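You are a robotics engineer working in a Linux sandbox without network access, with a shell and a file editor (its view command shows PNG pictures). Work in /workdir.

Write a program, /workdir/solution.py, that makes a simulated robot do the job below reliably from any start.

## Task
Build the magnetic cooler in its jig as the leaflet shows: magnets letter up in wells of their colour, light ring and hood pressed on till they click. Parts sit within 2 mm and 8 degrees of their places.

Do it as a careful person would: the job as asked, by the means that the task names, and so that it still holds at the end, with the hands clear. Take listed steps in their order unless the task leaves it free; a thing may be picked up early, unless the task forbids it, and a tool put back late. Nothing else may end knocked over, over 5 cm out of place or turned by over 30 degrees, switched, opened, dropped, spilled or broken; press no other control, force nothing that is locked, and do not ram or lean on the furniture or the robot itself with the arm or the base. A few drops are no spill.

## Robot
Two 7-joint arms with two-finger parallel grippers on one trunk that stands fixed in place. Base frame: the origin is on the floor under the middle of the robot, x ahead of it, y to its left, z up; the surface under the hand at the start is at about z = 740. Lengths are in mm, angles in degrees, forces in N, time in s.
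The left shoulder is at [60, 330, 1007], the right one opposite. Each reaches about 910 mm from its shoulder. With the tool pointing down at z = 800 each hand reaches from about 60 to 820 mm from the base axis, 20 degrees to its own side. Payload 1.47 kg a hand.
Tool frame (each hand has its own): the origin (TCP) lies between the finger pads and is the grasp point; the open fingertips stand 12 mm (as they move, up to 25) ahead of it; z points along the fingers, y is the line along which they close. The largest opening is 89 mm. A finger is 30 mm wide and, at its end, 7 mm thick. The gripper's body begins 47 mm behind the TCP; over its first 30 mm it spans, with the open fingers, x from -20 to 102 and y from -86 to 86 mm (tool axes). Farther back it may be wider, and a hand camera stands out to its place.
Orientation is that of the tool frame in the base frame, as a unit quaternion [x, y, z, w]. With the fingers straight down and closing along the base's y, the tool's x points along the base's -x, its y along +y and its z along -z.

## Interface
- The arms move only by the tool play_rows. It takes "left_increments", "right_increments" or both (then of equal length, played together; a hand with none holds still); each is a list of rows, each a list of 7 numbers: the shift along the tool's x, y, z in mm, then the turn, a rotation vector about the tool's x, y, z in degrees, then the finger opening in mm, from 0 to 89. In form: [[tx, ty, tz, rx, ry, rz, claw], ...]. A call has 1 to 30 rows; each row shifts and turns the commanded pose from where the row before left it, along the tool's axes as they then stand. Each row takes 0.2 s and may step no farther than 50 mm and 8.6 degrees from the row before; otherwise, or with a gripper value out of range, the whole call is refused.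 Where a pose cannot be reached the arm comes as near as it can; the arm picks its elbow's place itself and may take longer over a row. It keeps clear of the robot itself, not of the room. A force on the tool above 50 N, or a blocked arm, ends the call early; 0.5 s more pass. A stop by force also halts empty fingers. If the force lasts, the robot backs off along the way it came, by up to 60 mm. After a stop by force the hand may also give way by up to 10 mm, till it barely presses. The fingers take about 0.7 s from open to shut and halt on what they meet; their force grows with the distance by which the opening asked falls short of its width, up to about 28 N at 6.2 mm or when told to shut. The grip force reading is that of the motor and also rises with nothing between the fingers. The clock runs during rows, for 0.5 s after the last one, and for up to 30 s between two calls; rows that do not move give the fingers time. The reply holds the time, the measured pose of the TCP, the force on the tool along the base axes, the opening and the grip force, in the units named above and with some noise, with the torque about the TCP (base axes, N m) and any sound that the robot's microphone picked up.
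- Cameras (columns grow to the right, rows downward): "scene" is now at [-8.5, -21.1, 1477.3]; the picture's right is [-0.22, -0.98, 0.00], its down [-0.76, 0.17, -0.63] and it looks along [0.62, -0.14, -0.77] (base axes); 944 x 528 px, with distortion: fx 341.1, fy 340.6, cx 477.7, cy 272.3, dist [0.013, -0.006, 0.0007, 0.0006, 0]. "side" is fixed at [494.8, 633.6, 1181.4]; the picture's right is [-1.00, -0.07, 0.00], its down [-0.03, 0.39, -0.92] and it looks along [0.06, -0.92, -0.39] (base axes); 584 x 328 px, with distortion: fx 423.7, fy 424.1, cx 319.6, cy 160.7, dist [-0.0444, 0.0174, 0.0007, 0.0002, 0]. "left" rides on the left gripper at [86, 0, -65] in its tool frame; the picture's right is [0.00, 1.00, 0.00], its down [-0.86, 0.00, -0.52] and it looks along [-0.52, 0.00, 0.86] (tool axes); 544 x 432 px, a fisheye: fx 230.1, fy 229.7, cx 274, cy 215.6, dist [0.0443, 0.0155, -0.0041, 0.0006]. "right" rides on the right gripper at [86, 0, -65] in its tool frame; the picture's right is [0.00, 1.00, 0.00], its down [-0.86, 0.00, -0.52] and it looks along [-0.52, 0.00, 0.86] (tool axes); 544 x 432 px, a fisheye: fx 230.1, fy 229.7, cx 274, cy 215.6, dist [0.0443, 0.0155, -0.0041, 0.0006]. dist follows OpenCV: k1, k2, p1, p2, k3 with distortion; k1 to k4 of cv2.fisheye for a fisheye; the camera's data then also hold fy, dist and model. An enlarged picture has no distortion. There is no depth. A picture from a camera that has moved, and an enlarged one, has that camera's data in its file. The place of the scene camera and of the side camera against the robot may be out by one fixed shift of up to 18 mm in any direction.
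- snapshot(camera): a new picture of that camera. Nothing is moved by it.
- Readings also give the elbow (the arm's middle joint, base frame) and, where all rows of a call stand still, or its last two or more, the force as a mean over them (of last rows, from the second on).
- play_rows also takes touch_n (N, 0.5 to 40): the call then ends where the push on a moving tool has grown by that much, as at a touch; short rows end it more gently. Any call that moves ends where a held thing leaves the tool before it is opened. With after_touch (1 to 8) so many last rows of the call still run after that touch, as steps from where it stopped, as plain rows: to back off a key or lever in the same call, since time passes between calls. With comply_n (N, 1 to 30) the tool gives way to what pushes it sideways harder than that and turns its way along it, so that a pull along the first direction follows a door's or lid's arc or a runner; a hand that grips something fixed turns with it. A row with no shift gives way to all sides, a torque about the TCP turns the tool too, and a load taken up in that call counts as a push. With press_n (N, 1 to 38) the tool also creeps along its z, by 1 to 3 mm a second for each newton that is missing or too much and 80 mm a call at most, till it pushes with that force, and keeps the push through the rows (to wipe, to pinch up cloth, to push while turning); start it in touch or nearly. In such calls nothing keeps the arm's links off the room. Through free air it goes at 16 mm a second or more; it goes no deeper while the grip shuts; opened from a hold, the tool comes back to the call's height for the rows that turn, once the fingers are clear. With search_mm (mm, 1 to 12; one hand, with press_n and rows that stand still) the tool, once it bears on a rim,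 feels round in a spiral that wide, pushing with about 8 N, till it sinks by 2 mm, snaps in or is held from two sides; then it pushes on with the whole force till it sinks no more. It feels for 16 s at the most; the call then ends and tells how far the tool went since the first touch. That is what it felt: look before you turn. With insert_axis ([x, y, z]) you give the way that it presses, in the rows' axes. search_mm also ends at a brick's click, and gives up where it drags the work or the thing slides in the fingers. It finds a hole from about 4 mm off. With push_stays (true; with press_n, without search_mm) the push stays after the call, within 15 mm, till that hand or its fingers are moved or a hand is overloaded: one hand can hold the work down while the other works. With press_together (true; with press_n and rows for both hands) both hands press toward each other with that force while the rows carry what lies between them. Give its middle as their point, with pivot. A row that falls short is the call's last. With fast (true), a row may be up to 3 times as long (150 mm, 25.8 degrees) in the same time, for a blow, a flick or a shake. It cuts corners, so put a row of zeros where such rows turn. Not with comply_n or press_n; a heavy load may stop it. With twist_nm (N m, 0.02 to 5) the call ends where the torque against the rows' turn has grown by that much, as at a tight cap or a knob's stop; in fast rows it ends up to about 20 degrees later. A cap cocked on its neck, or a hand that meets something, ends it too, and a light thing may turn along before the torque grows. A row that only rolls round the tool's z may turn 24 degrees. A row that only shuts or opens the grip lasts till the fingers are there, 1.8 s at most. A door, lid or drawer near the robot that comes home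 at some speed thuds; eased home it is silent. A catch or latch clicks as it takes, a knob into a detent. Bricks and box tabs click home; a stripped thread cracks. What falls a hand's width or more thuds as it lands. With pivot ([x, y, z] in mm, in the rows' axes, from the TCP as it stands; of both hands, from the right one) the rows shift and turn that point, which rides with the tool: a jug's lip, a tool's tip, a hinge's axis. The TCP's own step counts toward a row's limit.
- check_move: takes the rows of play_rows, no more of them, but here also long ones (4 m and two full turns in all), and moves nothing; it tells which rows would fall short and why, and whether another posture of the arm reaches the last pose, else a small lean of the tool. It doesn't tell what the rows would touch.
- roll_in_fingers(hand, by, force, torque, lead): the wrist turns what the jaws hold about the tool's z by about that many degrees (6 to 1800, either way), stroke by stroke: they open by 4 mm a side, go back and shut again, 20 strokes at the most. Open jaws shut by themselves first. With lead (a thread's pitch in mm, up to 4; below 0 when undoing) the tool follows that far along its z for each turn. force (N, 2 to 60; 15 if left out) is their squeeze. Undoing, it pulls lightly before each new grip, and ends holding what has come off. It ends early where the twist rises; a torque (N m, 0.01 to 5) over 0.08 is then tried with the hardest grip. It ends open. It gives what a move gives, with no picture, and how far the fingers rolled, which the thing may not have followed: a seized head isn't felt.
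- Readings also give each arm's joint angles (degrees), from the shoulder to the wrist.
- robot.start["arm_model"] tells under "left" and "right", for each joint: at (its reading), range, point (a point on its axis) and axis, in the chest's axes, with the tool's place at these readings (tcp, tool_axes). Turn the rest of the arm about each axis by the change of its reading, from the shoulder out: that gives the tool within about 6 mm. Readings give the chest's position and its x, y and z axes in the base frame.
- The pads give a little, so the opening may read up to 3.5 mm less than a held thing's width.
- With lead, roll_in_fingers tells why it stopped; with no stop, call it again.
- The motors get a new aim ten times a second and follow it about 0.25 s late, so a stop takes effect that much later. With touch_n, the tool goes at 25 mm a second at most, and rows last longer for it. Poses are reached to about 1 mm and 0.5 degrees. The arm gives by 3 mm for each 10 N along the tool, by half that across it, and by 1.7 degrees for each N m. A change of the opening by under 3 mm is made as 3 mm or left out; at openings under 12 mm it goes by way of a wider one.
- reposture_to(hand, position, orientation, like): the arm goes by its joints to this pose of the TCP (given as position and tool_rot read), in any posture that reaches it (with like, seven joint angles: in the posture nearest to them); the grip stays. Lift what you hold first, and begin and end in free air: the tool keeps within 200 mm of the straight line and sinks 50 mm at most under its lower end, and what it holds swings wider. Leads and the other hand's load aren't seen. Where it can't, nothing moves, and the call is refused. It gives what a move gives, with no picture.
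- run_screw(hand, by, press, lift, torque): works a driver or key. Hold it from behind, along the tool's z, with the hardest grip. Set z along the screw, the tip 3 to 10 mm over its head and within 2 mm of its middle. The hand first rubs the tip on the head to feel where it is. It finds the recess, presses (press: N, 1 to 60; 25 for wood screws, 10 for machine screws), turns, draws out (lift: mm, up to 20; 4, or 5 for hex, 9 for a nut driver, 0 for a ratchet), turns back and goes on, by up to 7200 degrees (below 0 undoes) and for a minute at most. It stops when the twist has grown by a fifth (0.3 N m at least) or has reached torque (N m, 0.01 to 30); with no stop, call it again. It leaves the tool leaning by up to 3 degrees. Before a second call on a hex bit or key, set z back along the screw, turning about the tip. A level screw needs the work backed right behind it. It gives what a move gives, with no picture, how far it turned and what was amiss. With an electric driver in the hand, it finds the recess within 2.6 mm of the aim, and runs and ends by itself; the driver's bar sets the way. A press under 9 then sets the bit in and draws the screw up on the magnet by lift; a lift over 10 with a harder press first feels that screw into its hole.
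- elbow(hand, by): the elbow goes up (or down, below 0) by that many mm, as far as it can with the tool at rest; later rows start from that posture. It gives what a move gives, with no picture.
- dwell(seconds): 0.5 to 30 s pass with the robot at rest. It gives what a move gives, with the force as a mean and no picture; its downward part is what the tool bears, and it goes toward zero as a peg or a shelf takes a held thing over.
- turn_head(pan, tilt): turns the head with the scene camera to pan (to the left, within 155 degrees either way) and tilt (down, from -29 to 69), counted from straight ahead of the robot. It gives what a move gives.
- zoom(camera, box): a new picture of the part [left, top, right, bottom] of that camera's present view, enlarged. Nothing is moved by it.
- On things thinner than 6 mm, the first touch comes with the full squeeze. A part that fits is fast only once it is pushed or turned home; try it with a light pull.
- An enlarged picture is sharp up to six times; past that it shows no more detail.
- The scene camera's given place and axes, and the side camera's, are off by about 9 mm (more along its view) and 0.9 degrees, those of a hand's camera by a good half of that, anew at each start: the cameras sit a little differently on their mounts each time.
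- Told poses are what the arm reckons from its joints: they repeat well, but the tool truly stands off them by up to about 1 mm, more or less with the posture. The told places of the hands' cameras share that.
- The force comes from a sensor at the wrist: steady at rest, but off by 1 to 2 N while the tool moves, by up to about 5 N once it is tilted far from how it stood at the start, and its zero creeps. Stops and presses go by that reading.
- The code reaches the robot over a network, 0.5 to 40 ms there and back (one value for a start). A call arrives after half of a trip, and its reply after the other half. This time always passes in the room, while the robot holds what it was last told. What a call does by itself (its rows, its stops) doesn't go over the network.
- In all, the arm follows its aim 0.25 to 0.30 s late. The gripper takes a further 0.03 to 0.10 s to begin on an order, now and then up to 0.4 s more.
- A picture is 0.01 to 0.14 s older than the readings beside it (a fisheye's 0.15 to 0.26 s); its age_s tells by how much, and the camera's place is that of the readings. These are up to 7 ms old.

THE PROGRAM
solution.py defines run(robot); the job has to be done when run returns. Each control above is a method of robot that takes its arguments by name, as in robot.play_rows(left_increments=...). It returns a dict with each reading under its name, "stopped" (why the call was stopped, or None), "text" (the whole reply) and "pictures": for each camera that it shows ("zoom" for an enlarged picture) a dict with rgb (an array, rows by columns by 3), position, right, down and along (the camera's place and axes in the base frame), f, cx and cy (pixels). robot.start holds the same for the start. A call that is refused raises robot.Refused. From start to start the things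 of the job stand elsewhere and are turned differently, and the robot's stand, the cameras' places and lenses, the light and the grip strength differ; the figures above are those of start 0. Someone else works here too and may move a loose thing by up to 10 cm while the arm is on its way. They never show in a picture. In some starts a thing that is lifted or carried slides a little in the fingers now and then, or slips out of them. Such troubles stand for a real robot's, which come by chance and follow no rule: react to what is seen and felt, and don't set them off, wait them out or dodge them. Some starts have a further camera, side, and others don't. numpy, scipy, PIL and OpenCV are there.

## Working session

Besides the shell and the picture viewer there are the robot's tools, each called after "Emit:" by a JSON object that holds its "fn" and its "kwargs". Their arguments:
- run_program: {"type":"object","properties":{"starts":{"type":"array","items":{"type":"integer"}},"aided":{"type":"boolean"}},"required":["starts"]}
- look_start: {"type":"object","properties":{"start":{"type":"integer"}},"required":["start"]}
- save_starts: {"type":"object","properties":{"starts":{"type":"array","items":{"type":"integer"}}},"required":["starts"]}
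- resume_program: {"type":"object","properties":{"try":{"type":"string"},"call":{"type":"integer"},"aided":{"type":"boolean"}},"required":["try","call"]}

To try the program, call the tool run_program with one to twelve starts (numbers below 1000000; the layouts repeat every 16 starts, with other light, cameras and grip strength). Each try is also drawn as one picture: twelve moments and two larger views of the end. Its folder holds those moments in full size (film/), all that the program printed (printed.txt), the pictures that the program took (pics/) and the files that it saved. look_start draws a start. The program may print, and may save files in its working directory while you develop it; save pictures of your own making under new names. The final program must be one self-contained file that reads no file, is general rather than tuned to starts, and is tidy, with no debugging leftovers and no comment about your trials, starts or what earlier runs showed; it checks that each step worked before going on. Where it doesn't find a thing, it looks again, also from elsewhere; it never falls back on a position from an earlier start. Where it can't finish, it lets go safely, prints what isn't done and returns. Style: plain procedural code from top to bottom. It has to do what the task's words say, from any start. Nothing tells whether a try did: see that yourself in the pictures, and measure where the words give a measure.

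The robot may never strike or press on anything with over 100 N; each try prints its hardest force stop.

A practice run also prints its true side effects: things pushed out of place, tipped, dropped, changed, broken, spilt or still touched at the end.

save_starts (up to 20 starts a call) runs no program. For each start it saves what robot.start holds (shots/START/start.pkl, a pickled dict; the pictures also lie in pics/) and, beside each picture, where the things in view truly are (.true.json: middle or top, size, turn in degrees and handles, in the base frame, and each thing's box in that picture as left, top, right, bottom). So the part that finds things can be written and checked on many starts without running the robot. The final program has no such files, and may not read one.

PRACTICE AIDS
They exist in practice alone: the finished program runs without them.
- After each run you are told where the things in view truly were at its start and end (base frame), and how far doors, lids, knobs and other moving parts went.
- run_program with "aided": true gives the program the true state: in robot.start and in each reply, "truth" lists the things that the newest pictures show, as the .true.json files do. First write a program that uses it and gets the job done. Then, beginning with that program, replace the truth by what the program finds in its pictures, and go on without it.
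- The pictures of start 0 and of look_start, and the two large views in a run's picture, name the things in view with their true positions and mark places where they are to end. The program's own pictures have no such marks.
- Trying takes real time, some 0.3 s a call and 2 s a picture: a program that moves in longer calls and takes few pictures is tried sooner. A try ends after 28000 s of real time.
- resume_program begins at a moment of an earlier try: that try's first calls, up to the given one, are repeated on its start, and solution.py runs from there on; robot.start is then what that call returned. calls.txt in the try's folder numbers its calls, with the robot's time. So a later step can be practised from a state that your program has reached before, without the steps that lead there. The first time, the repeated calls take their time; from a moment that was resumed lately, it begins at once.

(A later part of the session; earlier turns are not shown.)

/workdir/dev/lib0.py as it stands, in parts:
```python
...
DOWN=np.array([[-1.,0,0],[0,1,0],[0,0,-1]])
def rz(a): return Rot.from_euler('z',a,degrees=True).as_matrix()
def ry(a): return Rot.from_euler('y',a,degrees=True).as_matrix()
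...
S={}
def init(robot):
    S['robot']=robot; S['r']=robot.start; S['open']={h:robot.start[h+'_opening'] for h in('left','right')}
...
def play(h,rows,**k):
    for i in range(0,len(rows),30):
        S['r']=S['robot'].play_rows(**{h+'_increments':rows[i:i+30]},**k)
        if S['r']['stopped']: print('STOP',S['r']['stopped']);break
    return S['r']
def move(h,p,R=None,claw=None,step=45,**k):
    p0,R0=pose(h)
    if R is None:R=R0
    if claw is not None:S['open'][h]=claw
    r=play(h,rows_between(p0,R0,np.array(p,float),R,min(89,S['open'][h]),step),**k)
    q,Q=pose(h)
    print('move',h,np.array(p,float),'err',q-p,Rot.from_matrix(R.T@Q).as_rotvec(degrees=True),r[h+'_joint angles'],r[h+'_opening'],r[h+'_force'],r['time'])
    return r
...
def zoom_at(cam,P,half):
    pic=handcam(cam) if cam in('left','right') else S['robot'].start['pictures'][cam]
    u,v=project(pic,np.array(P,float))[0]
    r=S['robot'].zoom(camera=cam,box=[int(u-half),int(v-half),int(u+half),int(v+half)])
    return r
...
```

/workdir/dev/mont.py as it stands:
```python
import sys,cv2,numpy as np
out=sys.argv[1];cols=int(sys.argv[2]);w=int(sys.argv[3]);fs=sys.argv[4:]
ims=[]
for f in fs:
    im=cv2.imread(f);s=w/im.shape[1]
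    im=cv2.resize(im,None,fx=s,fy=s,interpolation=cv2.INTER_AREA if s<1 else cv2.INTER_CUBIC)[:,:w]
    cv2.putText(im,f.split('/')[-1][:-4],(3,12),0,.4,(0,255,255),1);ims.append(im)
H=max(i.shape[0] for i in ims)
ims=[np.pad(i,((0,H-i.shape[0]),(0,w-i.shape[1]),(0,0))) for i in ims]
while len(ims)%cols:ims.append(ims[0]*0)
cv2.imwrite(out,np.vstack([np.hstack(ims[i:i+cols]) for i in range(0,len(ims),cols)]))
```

View /tmp/a.png

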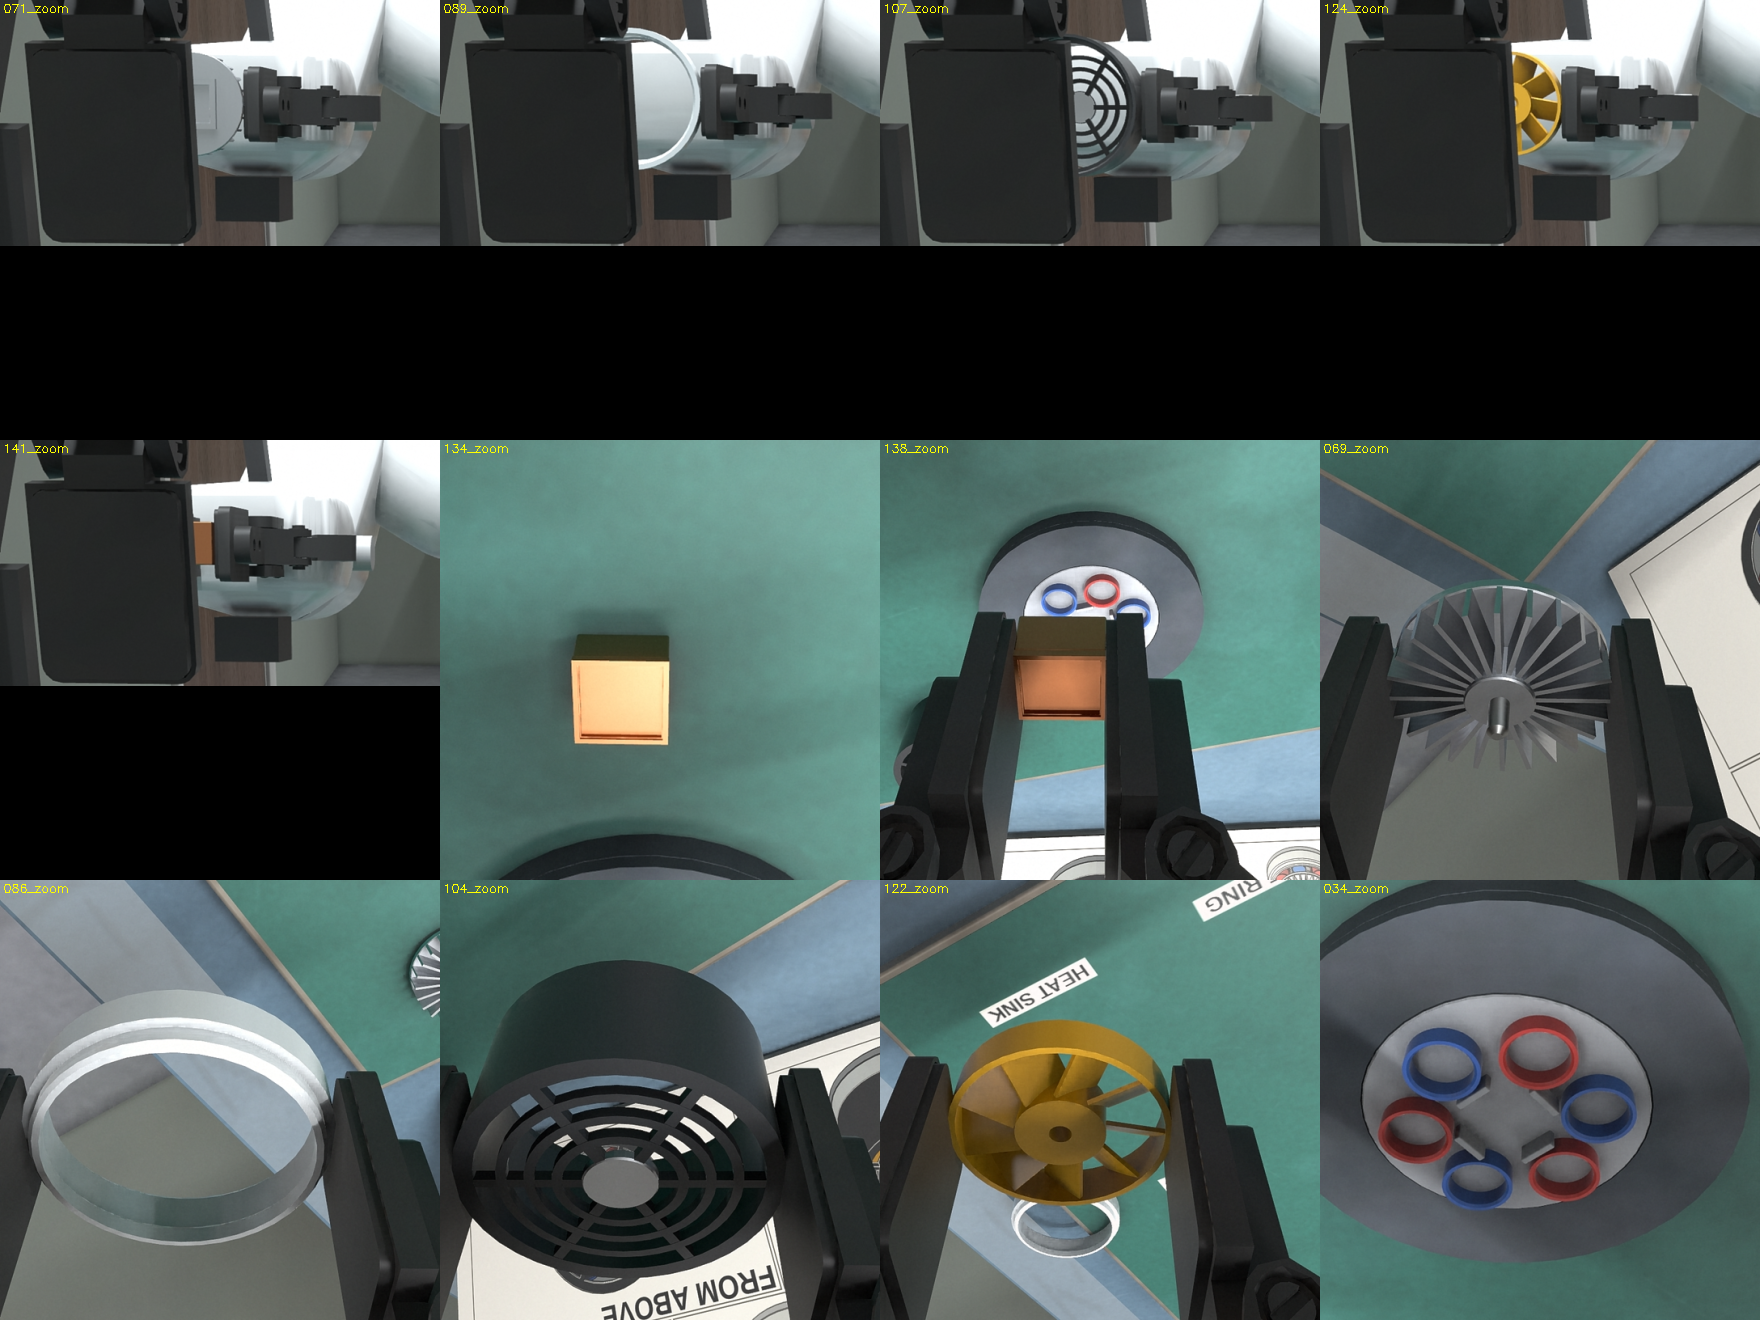

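```bash
cd /workdir; cat > dev/geo.py <<'E'
import numpy as np, cv2, json, glob
from scipy.spatial.transform import Rotation as Rot
from scipy.optimize import least_squares
np.set_printoptions(precision=2,suppress=True,linewidth=200)
def rv(v): return Rot.from_rotvec(v,degrees=True).as_matrix()
A=np.arcsin(.5174)
MR=np.array([[0,1,0],[-np.cos(A),0,-np.sin(A)],[-np.sin(A),0,np.cos(A)]]).T
MP=np.array([86,0,-65.])
def load(f):
    d=json.load(open(f[:-4]+'.json')); d['rgb']=cv2.imread(f)[:,:,::-1].copy()
    R=Rot.from_matrix(np.array([d['right'],d['down'],d['along']]).T).as_matrix()
    d['TR']=R@MR.T; d['tp']=np.array(d['position'])-d['TR']@MP
    d['img']=cv2.GaussianBlur(d['rgb'].astype(np.float32),(0,0),1.0)
    return d
def cam(d,m):
    return d['tp']+d['TR']@(MP+m[:3]), d['TR']@MR@rv(m[3:6])
def proj(d,m,P):
    p,R=cam(d,m); q=(P-p)@R
    return q[...,:2]/q[...,2:]*d['f']+[d['cx'],d['cy']]
def ortho(d,m,c,half,s=10,R=np.eye(3)):
    g=np.arange(-half,half,1/s); X,Y=np.meshgrid(g,-g)
    P=np.stack([X,Y,0*X],-1)@R.T+c
    uv=proj(d,m,P).astype(np.float32)
    return cv2.remap(d['rgb'],uv[...,0],uv[...,1],cv2.INTER_LINEAR)
E
cat > dev/cal1.py <<'E'
from geo import *
import sys
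fs=sorted(glob.glob('../runs/005_start14/pics/*zoom.png'))[:10]
V=[load(f) for f in fs]
n=48
a=np.arange(n)*2*np.pi/n
U=np.stack([np.cos(a),np.sin(a),0*a],1);T=np.stack([-np.sin(a),np.cos(a),0*a],1)
def model(x):
    c=x[6:9];yaw=x[9];RR,ro,ri,h=x[10:14]
    P=[];Tn=[];K=[];Us=[]
    for k in range(6):
        w=c+RR*np.array([np.cos(np.radians(yaw+60*k)),np.sin(np.radians(yaw+60*k)),0])
        for j,(r,z) in enumerate([(ro,h),(ro,0),(ri,0)]):
            P.append(w+r*U+[0,0,z]);Tn.append(T);K.append([j]*n);Us.append(U)
    return np.vstack(P),np.vstack(Tn),np.hstack(K),np.vstack(Us)
x=np.r_[np.zeros(6),525,-80,764,-90,18.5,7.4,6.3,4]
# init by chroma blobs
obs=[]
for d in V:
    im=d['img'];ch=(im[...,0]-im[...,2])/(im.sum(2)+10);d['ch']=np.abs(ch-np.median(ch[250:290,250:290]))
    red=(ch>.12).astype(np.uint8)
    nn,lab,st,cen=cv2.connectedComponentsWithStats(red)
    i=np.argsort(-st[1:,4])[:3]+1
    obs.append((st[i,:2]+st[i,2:4]/2).mean(0))
r=least_squares(lambda y:np.r_[np.hstack([proj(d,y,y[6:9]+[0,0,2])-o for d,o in zip(V,obs)]),y[:3]/5,y[3:6]*2],x[:9]);print(r.x,r.fun);x[:9]=r.x
for rng in(9,6,4,3,3):
    P,Tn,K,Us=model(x);M=[]
    for d in V:
        p,R=cam(d,x);f=((p-P)*Us).sum(1)/np.linalg.norm(p-P,axis=1)
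        vis=((K==0)&(f<-.05))|((K==1)&(f>.05))|((K==2)&(f<-.2))
        i=np.where(vis)[0];uv=proj(d,x,P[i]);t=proj(d,x,P[i]+.1*Tn[i])-uv;t/=np.linalg.norm(t,axis=1)[:,None];nn=t[:,::-1]*[1,-1]
        s=np.arange(-rng,rng+.01,.25);q=(uv[:,None]+s[None,:,None]*nn[:,None]).astype(np.float32)
        pr=cv2.remap(d['img'],q[...,0],q[...,1],cv2.INTER_CUBIC)
        if rng>5: pr=pr-pr.mean(2,keepdims=True)
        g=np.linalg.norm(pr[:,4:]-pr[:,:-4],axis=2);k=g.argmax(1);o=s[2:-2][k];ok=(g.max(1)>6)&(k>0)&(k<g.shape[1]-1)
        M.append((i[ok],(uv+o[:,None]*nn)[ok],nn[ok]))
    def res(x):
        P=model(x)[0]
        return [((proj(d,x,P[i])-q)*nn).sum(1) for d,(i,q,nn) in zip(V,M)]
    r=least_squares(lambda x:np.hstack(res(x)),x,loss='cauchy',f_scale=rng/4);x=r.x
    print(x,[round(float(np.median(np.abs(e))),2) for e in res(x)])
for j,(d,(i,q,nn)) in enumerate(zip(V,M)):
    def f(y):
        z=x.copy();z[6:10]+=y
        return ((proj(d,z,model(z)[0][i])-q)*nn).sum(1)
    r=least_squares(f,np.zeros(4),loss='cauchy',f_scale=.7);print(j,r.x,np.median(np.abs(r.fun)))
np.save('m14.npy',x)
E
cd dev; python3 cal1.py; python3 - <<'E'
import pickle,numpy as np
from scipy.spatial.transform import Rotation as Rot
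o=[]
for s in range(16):
    st=pickle.load(open(f'../shots/{s}/start.pkl','rb'))
    for h in('left','right'):
        p=st['pictures'][h];m=st['arm_model'][h];R=np.array(st['chest axes']).T@np.array(m['tool_axes']).T
        o.append(np.r_[R.T@(p['position']-st[h+'_position']),R.T@p['along']])
print(np.mean(o,0),np.std(o,0))
E
```

```text
[  5.17   6.23   1.82   0.12   0.24  -0.43 525.03 -80.53 762.56] [ 0.97 -0.33 -0.09  0.65  0.11 -0.25 -0.06  0.11 -0.32  1.17 -0.26 -0.43 -0.58 -0.36 -1.54  0.26 -0.09 -0.28  1.86 -0.55  1.03  1.25  0.36  0.23  0.48 -0.86]
[  6.88   6.51   1.85  -0.24   0.16  -0.42 525.03 -80.52 762.17 -90.04  19.12   7.3    6.89   4.9 ] [0.89, 0.74, 0.86, 0.58, 1.21, 1.09, 0.68, 1.52, 1.43, 0.92]
[  7.16   6.6    1.88  -0.33   0.12  -0.42 525.03 -80.51 762.27 -90.05  19.22   7.37   6.89   4.73] [0.96, 0.62, 0.82, 0.48, 0.93, 0.88, 0.79, 1.08, 1.25, 0.92]
[  6.47   6.47   1.71  -0.09   0.17  -0.41 525.01 -80.53 762.28 -90.06  19.13   7.41   6.64   4.61] [0.82, 0.64, 0.5, 0.46, 1.49, 0.75, 0.76, 0.83, 1.82, 0.86]
[  6.25   6.56   1.96  -0.05   0.13  -0.43 525.02 -80.55 762.29 -90.07  19.09   7.49   6.47   4.35] [0.64, 0.69, 0.37, 0.34, 1.16, 0.59, 0.62, 0.6, 1.44, 1.21]
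[  6.09   6.96   2.31  -0.05  -0.03  -0.5  525.04 -80.56 762.27 -90.02  19.04   7.58   6.33   4.12] [0.56, 0.71, 0.32, 0.26, 0.86, 0.23, 0.34, 0.53, 1.39, 1.88]
0 [ 0.2  -0.15 -0.11  0.04] 0.16548689666805771
1 [0.01 0.27 0.06 0.04] 0.1586425444808897
2 [ 0.02  0.09  0.16 -0.01] 0.15745406136048062
3 [ 0.01 -0.05 -0.03 -0.03] 0.18562306052198005
4 [ 0.13  0.01 -0.12  0.05] 0.29447363706419016
5 [ 0.    0.04  0.2  -0.02] 0.22570180066577172
6 [-0.    0.09  0.08  0.04] 0.21231427906431372
7 [ 0.11  0.18 -0.1   0.09] 0.16306756634687247
8 [-0.08 -0.25 -0.29 -0.08] 1.1532144839192688
9 [-0.51 -0.27  0.03  0.03] 0.13088493565350612
[ 8.59521498e+01  2.94038115e-01 -6.47398759e+01 -5.16859337e-01
 -4.35925972e-04  8.56089635e-01] [0.25484581 0.27122033 0.24079206 0.0008229  0.00051307 0.00048485]
```

```bash
cd /workdir; cat > dev/e4.py <<'E'
def tip(w): return 25.1-55+np.sqrt(55**2-(w/2-9)**2)
def run(robot):
    init(robot)
    t0=time.time()
    q=Rot.from_matrix(rz(90)@DOWN).as_quat().tolist()
    r=robot.reposture_to(hand='left',position=[400,400,1000],orientation=q,like=[-10,0,0,110,0,70,-100]);S['r']=r
    print(r['left_joint angles'],r['time'])
    q=Rot.from_matrix(rz(-90)@DOWN).as_quat().tolist()
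    r=robot.reposture_to(hand='right',position=[400,-400,1000],orientation=q,like=[-10,0,0,110,0,70,-100]);S['r']=r
    print(r['right_joint angles'],r['time'])
    h='left'
    def look(P,yaw,tilt,off,d,half):
        P=np.array(P,float);R=rz(yaw)@DOWN@ry(tilt)
        move(h,P-R@[off,0,d],R)
        zoom_at(h,P,half)
    look([298,78,745],10,0,10,50,45)
    look([340,155,757],10,0,10,50,45)
    look([555,50,762],20,-35,-20,40,45)
    look([555,50,762],90,0,60,40,45)
    move(h,[480,100,850],rz(180)@DOWN)
    move(h,[480,100,850],rz(270)@DOWN)
    move(h,[480,-40,830],rz(270)@DOWN@ry(-35))
    h='right'
    move(h,[480,-230,850],rz(-180)@DOWN,claw=12)
    zoom_at('left',[480,-230,850],45)
    zoom_at('left',[480,-230,900],110)
    move(h,[480,-230,850],rz(-90)@DOWN,claw=12)
    zoom_at('left',[480,-230,850],45)
    zoom_at('left',[480,-230,900],110)
    for n,w,depth in[('heat sink',44,5),('light ring',60,2),('grille hood',60,12),('ring fan',44,2),('copper block',18,5)]:
        t=[t for t in robot.start['truth'] if t['name']==n][0]
        P=np.array(t['centre']);yaw=(t['yaw']%90)-180
        R=rz(yaw)@DOWN
        z=t['foot_top_z'][0]+depth+tip(w)
        move(h,[P[0],P[1],860],R,claw=w+14)
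        move(h,[P[0],P[1],z],R,step=20)
        r=play(h,[[0,0,0,0,0,0,w-3]]);S['open'][h]=w-3;print(n,r['right_opening'],r['right_grip_force'],r['right_force'])
        move(h,[P[0],P[1],860],R,step=20)
        A=np.array([480,-190,850.])
        Q=rz(-90)@DOWN@ry(45)
        move(h,A,Q)
        zoom_at('left',A+Q@[0,0,25],45)
        move(h,[P[0],P[1],860],R)
        move(h,[P[0],P[1],z+10],R)
        move(h,[P[0],P[1],z+.5],R)
        r=play(h,[[0,0,0,0,0,0,w+14]]);S['open'][h]=w+14
        move(h,[P[0],P[1],860],R)
    print(time.time()-t0)
E
cat dev/lib0.py dev/e4.py > solution.py
```

```text
(no output)
```

Emit:
{"fn": "run_program", "kwargs": {"starts": [14], "aided": true}}

```text
start 14: the program crashed; ended at 28 s after 16 calls; force stops 0; side effects: none; picture: runs/006_start14/film.png
truly, at the start (base frame, mm): disc magnet middle [298.0, 78.0, 745.0], turned -127.0 degrees; disc magnet middle [613.0, 130.0, 757.0], turned -79.0 degrees; disc magnet middle [340.0, 155.0, 757.0], turned 62.0 degrees; disc magnet middle [382.0, -156.0, 757.0], turned 144.0 degrees; disc magnet middle [359.0, 32.0, 757.0], turned -61.0 degrees; disc magnet middle [370.0, 223.0, 757.0], turned 62.0 degrees; copper block middle [438.0, -60.0, 758.0], turned 164.0 degrees; cooling tile middle [555.0, 50.0, 762.0], turned -90.0 degrees; heat sink middle [599.0, -325.0, 762.0], turned -145.0 degrees; ring fan middle [328.0, -268.0, 756.0], turned -32.0 degrees; light ring middle [501.0, -388.0, 758.0], turned 54.0 degrees; grille hood middle [591.0, -170.0, 766.0], turned -127.0 degrees; cooler shell middle [525.0, -80.0, 764.0], turned -90.0 degrees; cooler pallet middle [485.0, -80.0, 752.0], turned -90.0 degrees
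truly, at the end (base frame, mm): disc magnet middle [298.0, 78.0, 745.0], turned -127.0 degrees; disc magnet middle [613.0, 130.0, 757.0], turned -79.0 degrees; disc magnet middle [340.0, 155.0, 757.0], turned 62.0 degrees; disc magnet middle [382.0, -156.0, 757.0], turned 144.0 degrees; disc magnet middle [359.0, 32.0, 757.0], turned -61.0 degrees; disc magnet middle [370.0, 223.0, 757.0], turned 62.0 degrees; copper block middle [438.0, -60.0, 758.0], turned 164.0 degrees; cooling tile middle [555.0, 50.0, 762.0], turned -90.0 degrees; heat sink middle [599.0, -325.0, 762.0], turned -145.0 degrees; ring fan middle [328.0, -268.0, 756.0], turned -32.0 degrees; light ring middle [501.0, -388.0, 758.0], turned 54.0 degrees; grille hood middle [591.0, -170.0, 766.0], turned -127.0 degrees; cooler shell middle [525.0, -80.0, 764.0], turned -90.0 degrees; cooler pallet middle [485.0, -80.0, 752.0], turned -90.0 degrees; cooler leaflet middle [808.0, -176.0, 873.0], turned -102.0 degrees; green-sealed box middle [598.0, 385.0, 807.0], turned -90.0 degrees
[0.8, -25.7, -10.8, 135.7, -4.8, 69.6, -97.0] 1.6
[-2.3, -25.4, -8.0, 135.7, -3.7, 69.5, -98.3] 7.2
move left [307.85  79.74 795.  ] err [ 2.25 -0.34  1.5 ] [ 0.32  0.26 -0.1 ] [36.5, -2.4, 8.6, 152.6, 1.5, 29.7, -126.1] 88.8 [0.2, 0.1, -0.2] 10.6
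move left [349.85 156.74 807.  ] err [-1.05 -1.64  0.  ] [-0.23 -0.02 -0.1 ] [30.0, -7.1, 1.4, 155.3, 0.1, 32.0, -138.7] 88.8 [-0.4, -0.1, -0.4] 12.3
move left [518.05  36.55 783.29] err [0.15 0.15 0.51] [-0.06 -0.22 -0.03] [42.4, 25.2, -3.3, 121.6, -66.3, 31.4, -62.6] 88.8 [-0.2, 0.6, -0.2] 13.9
move left [555. 110. 802.] err [-0.3  0.9  0.2] [ 0.    0.32 -0.08] [17.0, 26.1, 7.4, 111.4, -4.4, 42.7, -63.1] 88.8 [0.3, 0.3, 0.0] 17.3
move left [480. 100. 850.] err [-0.3 -0.1 -0.6] [ 0.34 -0.    0.23] [32.1, 10.9, -3.3, 124.2, 0.3, 45.0, 28.4] 88.8 [0.0, 0.1, 0.2] 20.3
move left [480. 100. 850.] err [-0.2 -0.2  0.1] [-0.   -0.16 -0.16] [39.4, 10.9, -10.9, 124.4, 3.0, 44.8, 116.7] 88.8 [-0.3, 0.0, 0.1] 23.2
move left [480. -40. 830.] err [0.  0.1 0.5] [0.23 0.26 0.18] [31.4, 20.3, 4.3, 121.1, 59.3, 31.3, 74.7] 88.8 [-0.4, 0.2, -0.3] 24.9
move right [ 480. -230.  850.] err [0.3 0.4 0.1] [-0.11  0.11 -0.11] [-1.3, 3.0, 14.9, 134.6, -1.4, 42.5, 14.4] 11.5 [0.0, -0.2, 0.2] 27.9
Traceback (most recent call last):
  File "solution.py", line 79, in run
    zoom_at('left',[480,-230,900],110)
    ~~~~~~~^^^^^^^^^^^^^^^^^^^^^^^^^^^
  File "solution.py", line 50, in zoom_at
    r=S['robot'].zoom(camera=cam,box=[int(u-half),int(v-half),int(u+half),int(v+half)])
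Refused: 475 is not a number from 0 to 432
```

```bash
cd /workdir; head -14 runs/006_start14/printed.txt | cut -c 1-170; python3 dev/mont.py /tmp/a.png 4 470 $(ls runs/006_start14/pics/*zoom.png | sed 2d)
```

```text
[0.8, -25.7, -10.8, 135.7, -4.8, 69.6, -97.0] 1.6
[-2.3, -25.4, -8.0, 135.7, -3.7, 69.5, -98.3] 7.2
move left [307.85  79.74 795.  ] err [ 2.25 -0.34  1.5 ] [ 0.32  0.26 -0.1 ] [36.5, -2.4, 8.6, 152.6, 1.5, 29.7, -126.1] 88.8 [0.2, 0.1, -0.2] 10.6
move left [349.85 156.74 807.  ] err [-1.05 -1.64  0.  ] [-0.23 -0.02 -0.1 ] [30.0, -7.1, 1.4, 155.3, 0.1, 32.0, -138.7] 88.8 [-0.4, -0.1, -0.4] 12.3
move left [518.05  36.55 783.29] err [0.15 0.15 0.51] [-0.06 -0.22 -0.03] [42.4, 25.2, -3.3, 121.6, -66.3, 31.4, -62.6] 88.8 [-0.2, 0.6, -0.2] 13.9
move left [555. 110. 802.] err [-0.3  0.9  0.2] [ 0.    0.32 -0.08] [17.0, 26.1, 7.4, 111.4, -4.4, 42.7, -63.1] 88.8 [0.3, 0.3, 0.0] 17.3
move left [480. 100. 850.] err [-0.3 -0.1 -0.6] [ 0.34 -0.    0.23] [32.1, 10.9, -3.3, 124.2, 0.3, 45.0, 28.4] 88.8 [0.0, 0.1, 0.2] 20.3
move left [480. 100. 850.] err [-0.2 -0.2  0.1] [-0.   -0.16 -0.16] [39.4, 10.9, -10.9, 124.4, 3.0, 44.8, 116.7] 88.8 [-0.3, 0.0, 0.1] 23.2
move left [480. -40. 830.] err [0.  0.1 0.5] [0.23 0.26 0.18] [31.4, 20.3, 4.3, 121.1, 59.3, 31.3, 74.7] 88.8 [-0.4, 0.2, -0.3] 24.9
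move right [ 480. -230.  850.] err [0.3 0.4 0.1] [-0.11  0.11 -0.11] [-1.3, 3.0, 14.9, 134.6, -1.4, 42.5, 14.4] 11.5 [0.0, -0.2, 0.2] 27.9
Traceback (most recent call last):
```

View /tmp/a.png

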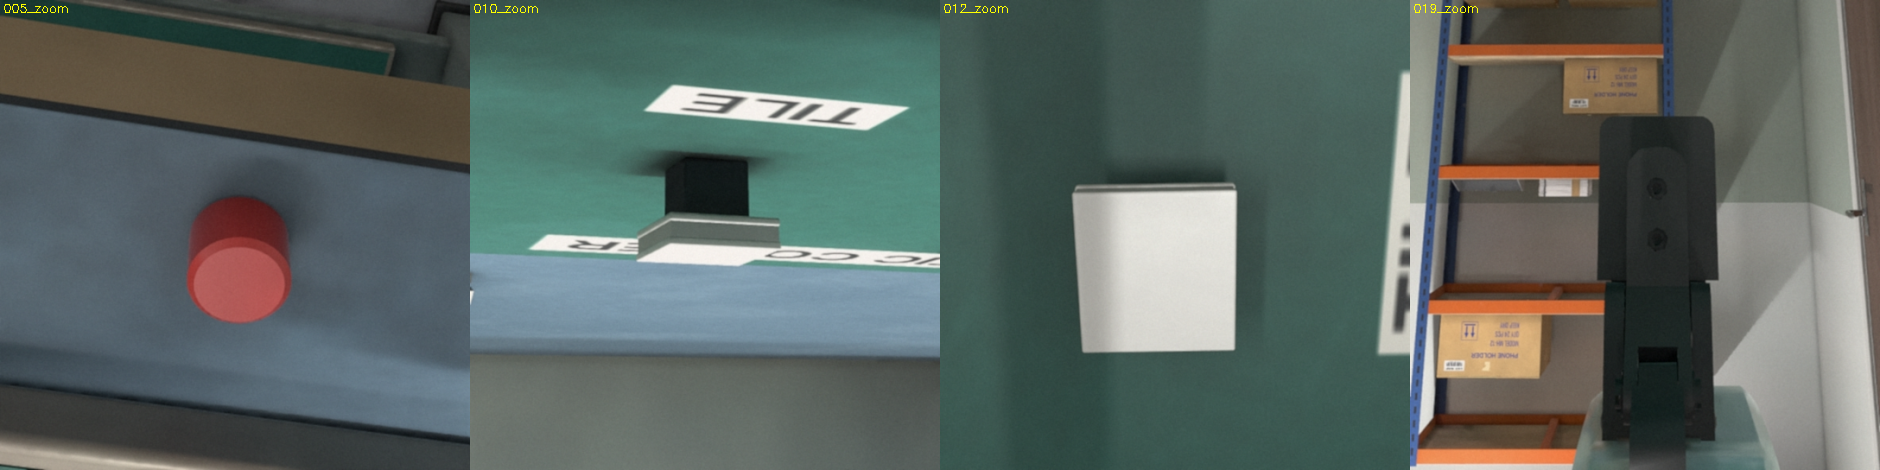

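```bash
cd /workdir; sed -i 's/^    r=S\[.robot.\].zoom(camera=cam/    u=np.clip(u,half+1,543-half);v=np.clip(v,half+1,431-half)\n&/' dev/lib0.py; sed -i '/^    look(/d' dev/e4.py; cat dev/lib0.py dev/e4.py > solution.py; sed -i "s/^    print('move'/    0 and print('move'/" solution.py
```

```text
(no output)
```

Emit:
{"fn": "run_program", "kwargs": {"starts": [14], "aided": true}}

```text
start 14: the program ran to its end; ended at 90 s after 66 calls; force stops 1, the hardest at 61 N; side effects: none; picture: runs/007_start14/film.png
truly, at the start (base frame, mm): disc magnet middle [298.0, 78.0, 745.0], turned -127.0 degrees; disc magnet middle [613.0, 130.0, 757.0], turned -79.0 degrees; disc magnet middle [340.0, 155.0, 757.0], turned 62.0 degrees; disc magnet middle [382.0, -156.0, 757.0], turned 144.0 degrees; disc magnet middle [359.0, 32.0, 757.0], turned -61.0 degrees; disc magnet middle [370.0, 223.0, 757.0], turned 62.0 degrees; copper block middle [438.0, -60.0, 758.0], turned 164.0 degrees; cooling tile middle [555.0, 50.0, 762.0], turned -90.0 degrees; heat sink middle [599.0, -325.0, 762.0], turned -145.0 degrees; ring fan middle [328.0, -268.0, 756.0], turned -32.0 degrees; light ring middle [501.0, -388.0, 758.0], turned 54.0 degrees; grille hood middle [591.0, -170.0, 766.0], turned -127.0 degrees; cooler shell middle [525.0, -80.0, 764.0], turned -90.0 degrees; cooler pallet middle [485.0, -80.0, 752.0], turned -90.0 degrees
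truly, at the end (base frame, mm): disc magnet middle [298.0, 78.0, 745.0], turned -127.0 degrees; disc magnet middle [613.0, 130.0, 757.0], turned -79.0 degrees; disc magnet middle [340.0, 155.0, 757.0], turned 62.0 degrees; disc magnet middle [382.0, -156.0, 757.0], turned 144.0 degrees; disc magnet middle [359.0, 32.0, 757.0], turned -61.0 degrees; disc magnet middle [370.0, 223.0, 757.0], turned 62.0 degrees; copper block middle [438.0, -60.0, 758.0], turned 164.0 degrees; cooling tile middle [555.0, 50.0, 762.0], turned -90.0 degrees; heat sink middle [599.0, -324.0, 762.0], turned -145.0 degrees; ring fan middle [328.0, -267.0, 756.0], turned -33.0 degrees; light ring middle [501.0, -388.0, 758.0], turned 54.0 degrees; grille hood middle [591.0, -169.0, 766.0], turned -127.0 degrees; cooler shell middle [525.0, -80.0, 764.0], turned -90.0 degrees; cooler pallet middle [485.0, -80.0, 752.0], turned -90.0 degrees; cooler leaflet middle [808.0, -176.0, 873.0], turned -102.0 degrees; green-sealed box middle [598.0, 385.0, 807.0], turned -90.0 degrees
[1.1, -25.6, -10.7, 135.7, -4.9, 69.5, -97.0] 2.4
[-2.1, -25.3, -8.2, 135.6, -3.7, 69.6, -98.3] 8.0
heat sink 44.0 18.3 [-0.3, 0.0, -0.1]
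light ring 59.9 18.8 [-0.1, 0.2, -0.2]
grille hood 59.9 18.4 [-0.2, 0.2, 0.1]
ring fan 44.0 18.3 [-0.1, -0.2, -0.2]
STOP stopped in row 4 (left hand): the force on the tool passed its limit at 61 N (the readings are from after the stop) (hand on the other arm); the commanded pose is now the measured one
copper block 15.2 0.1 [-0.1, -0.6, 0.0]
65.89463329315186
```

```bash
cd /workdir; python3 dev/mont.py /tmp/a.png 3 544 $(ls runs/007_start14/pics/*zoom.png)
```

```text
(no output)
```

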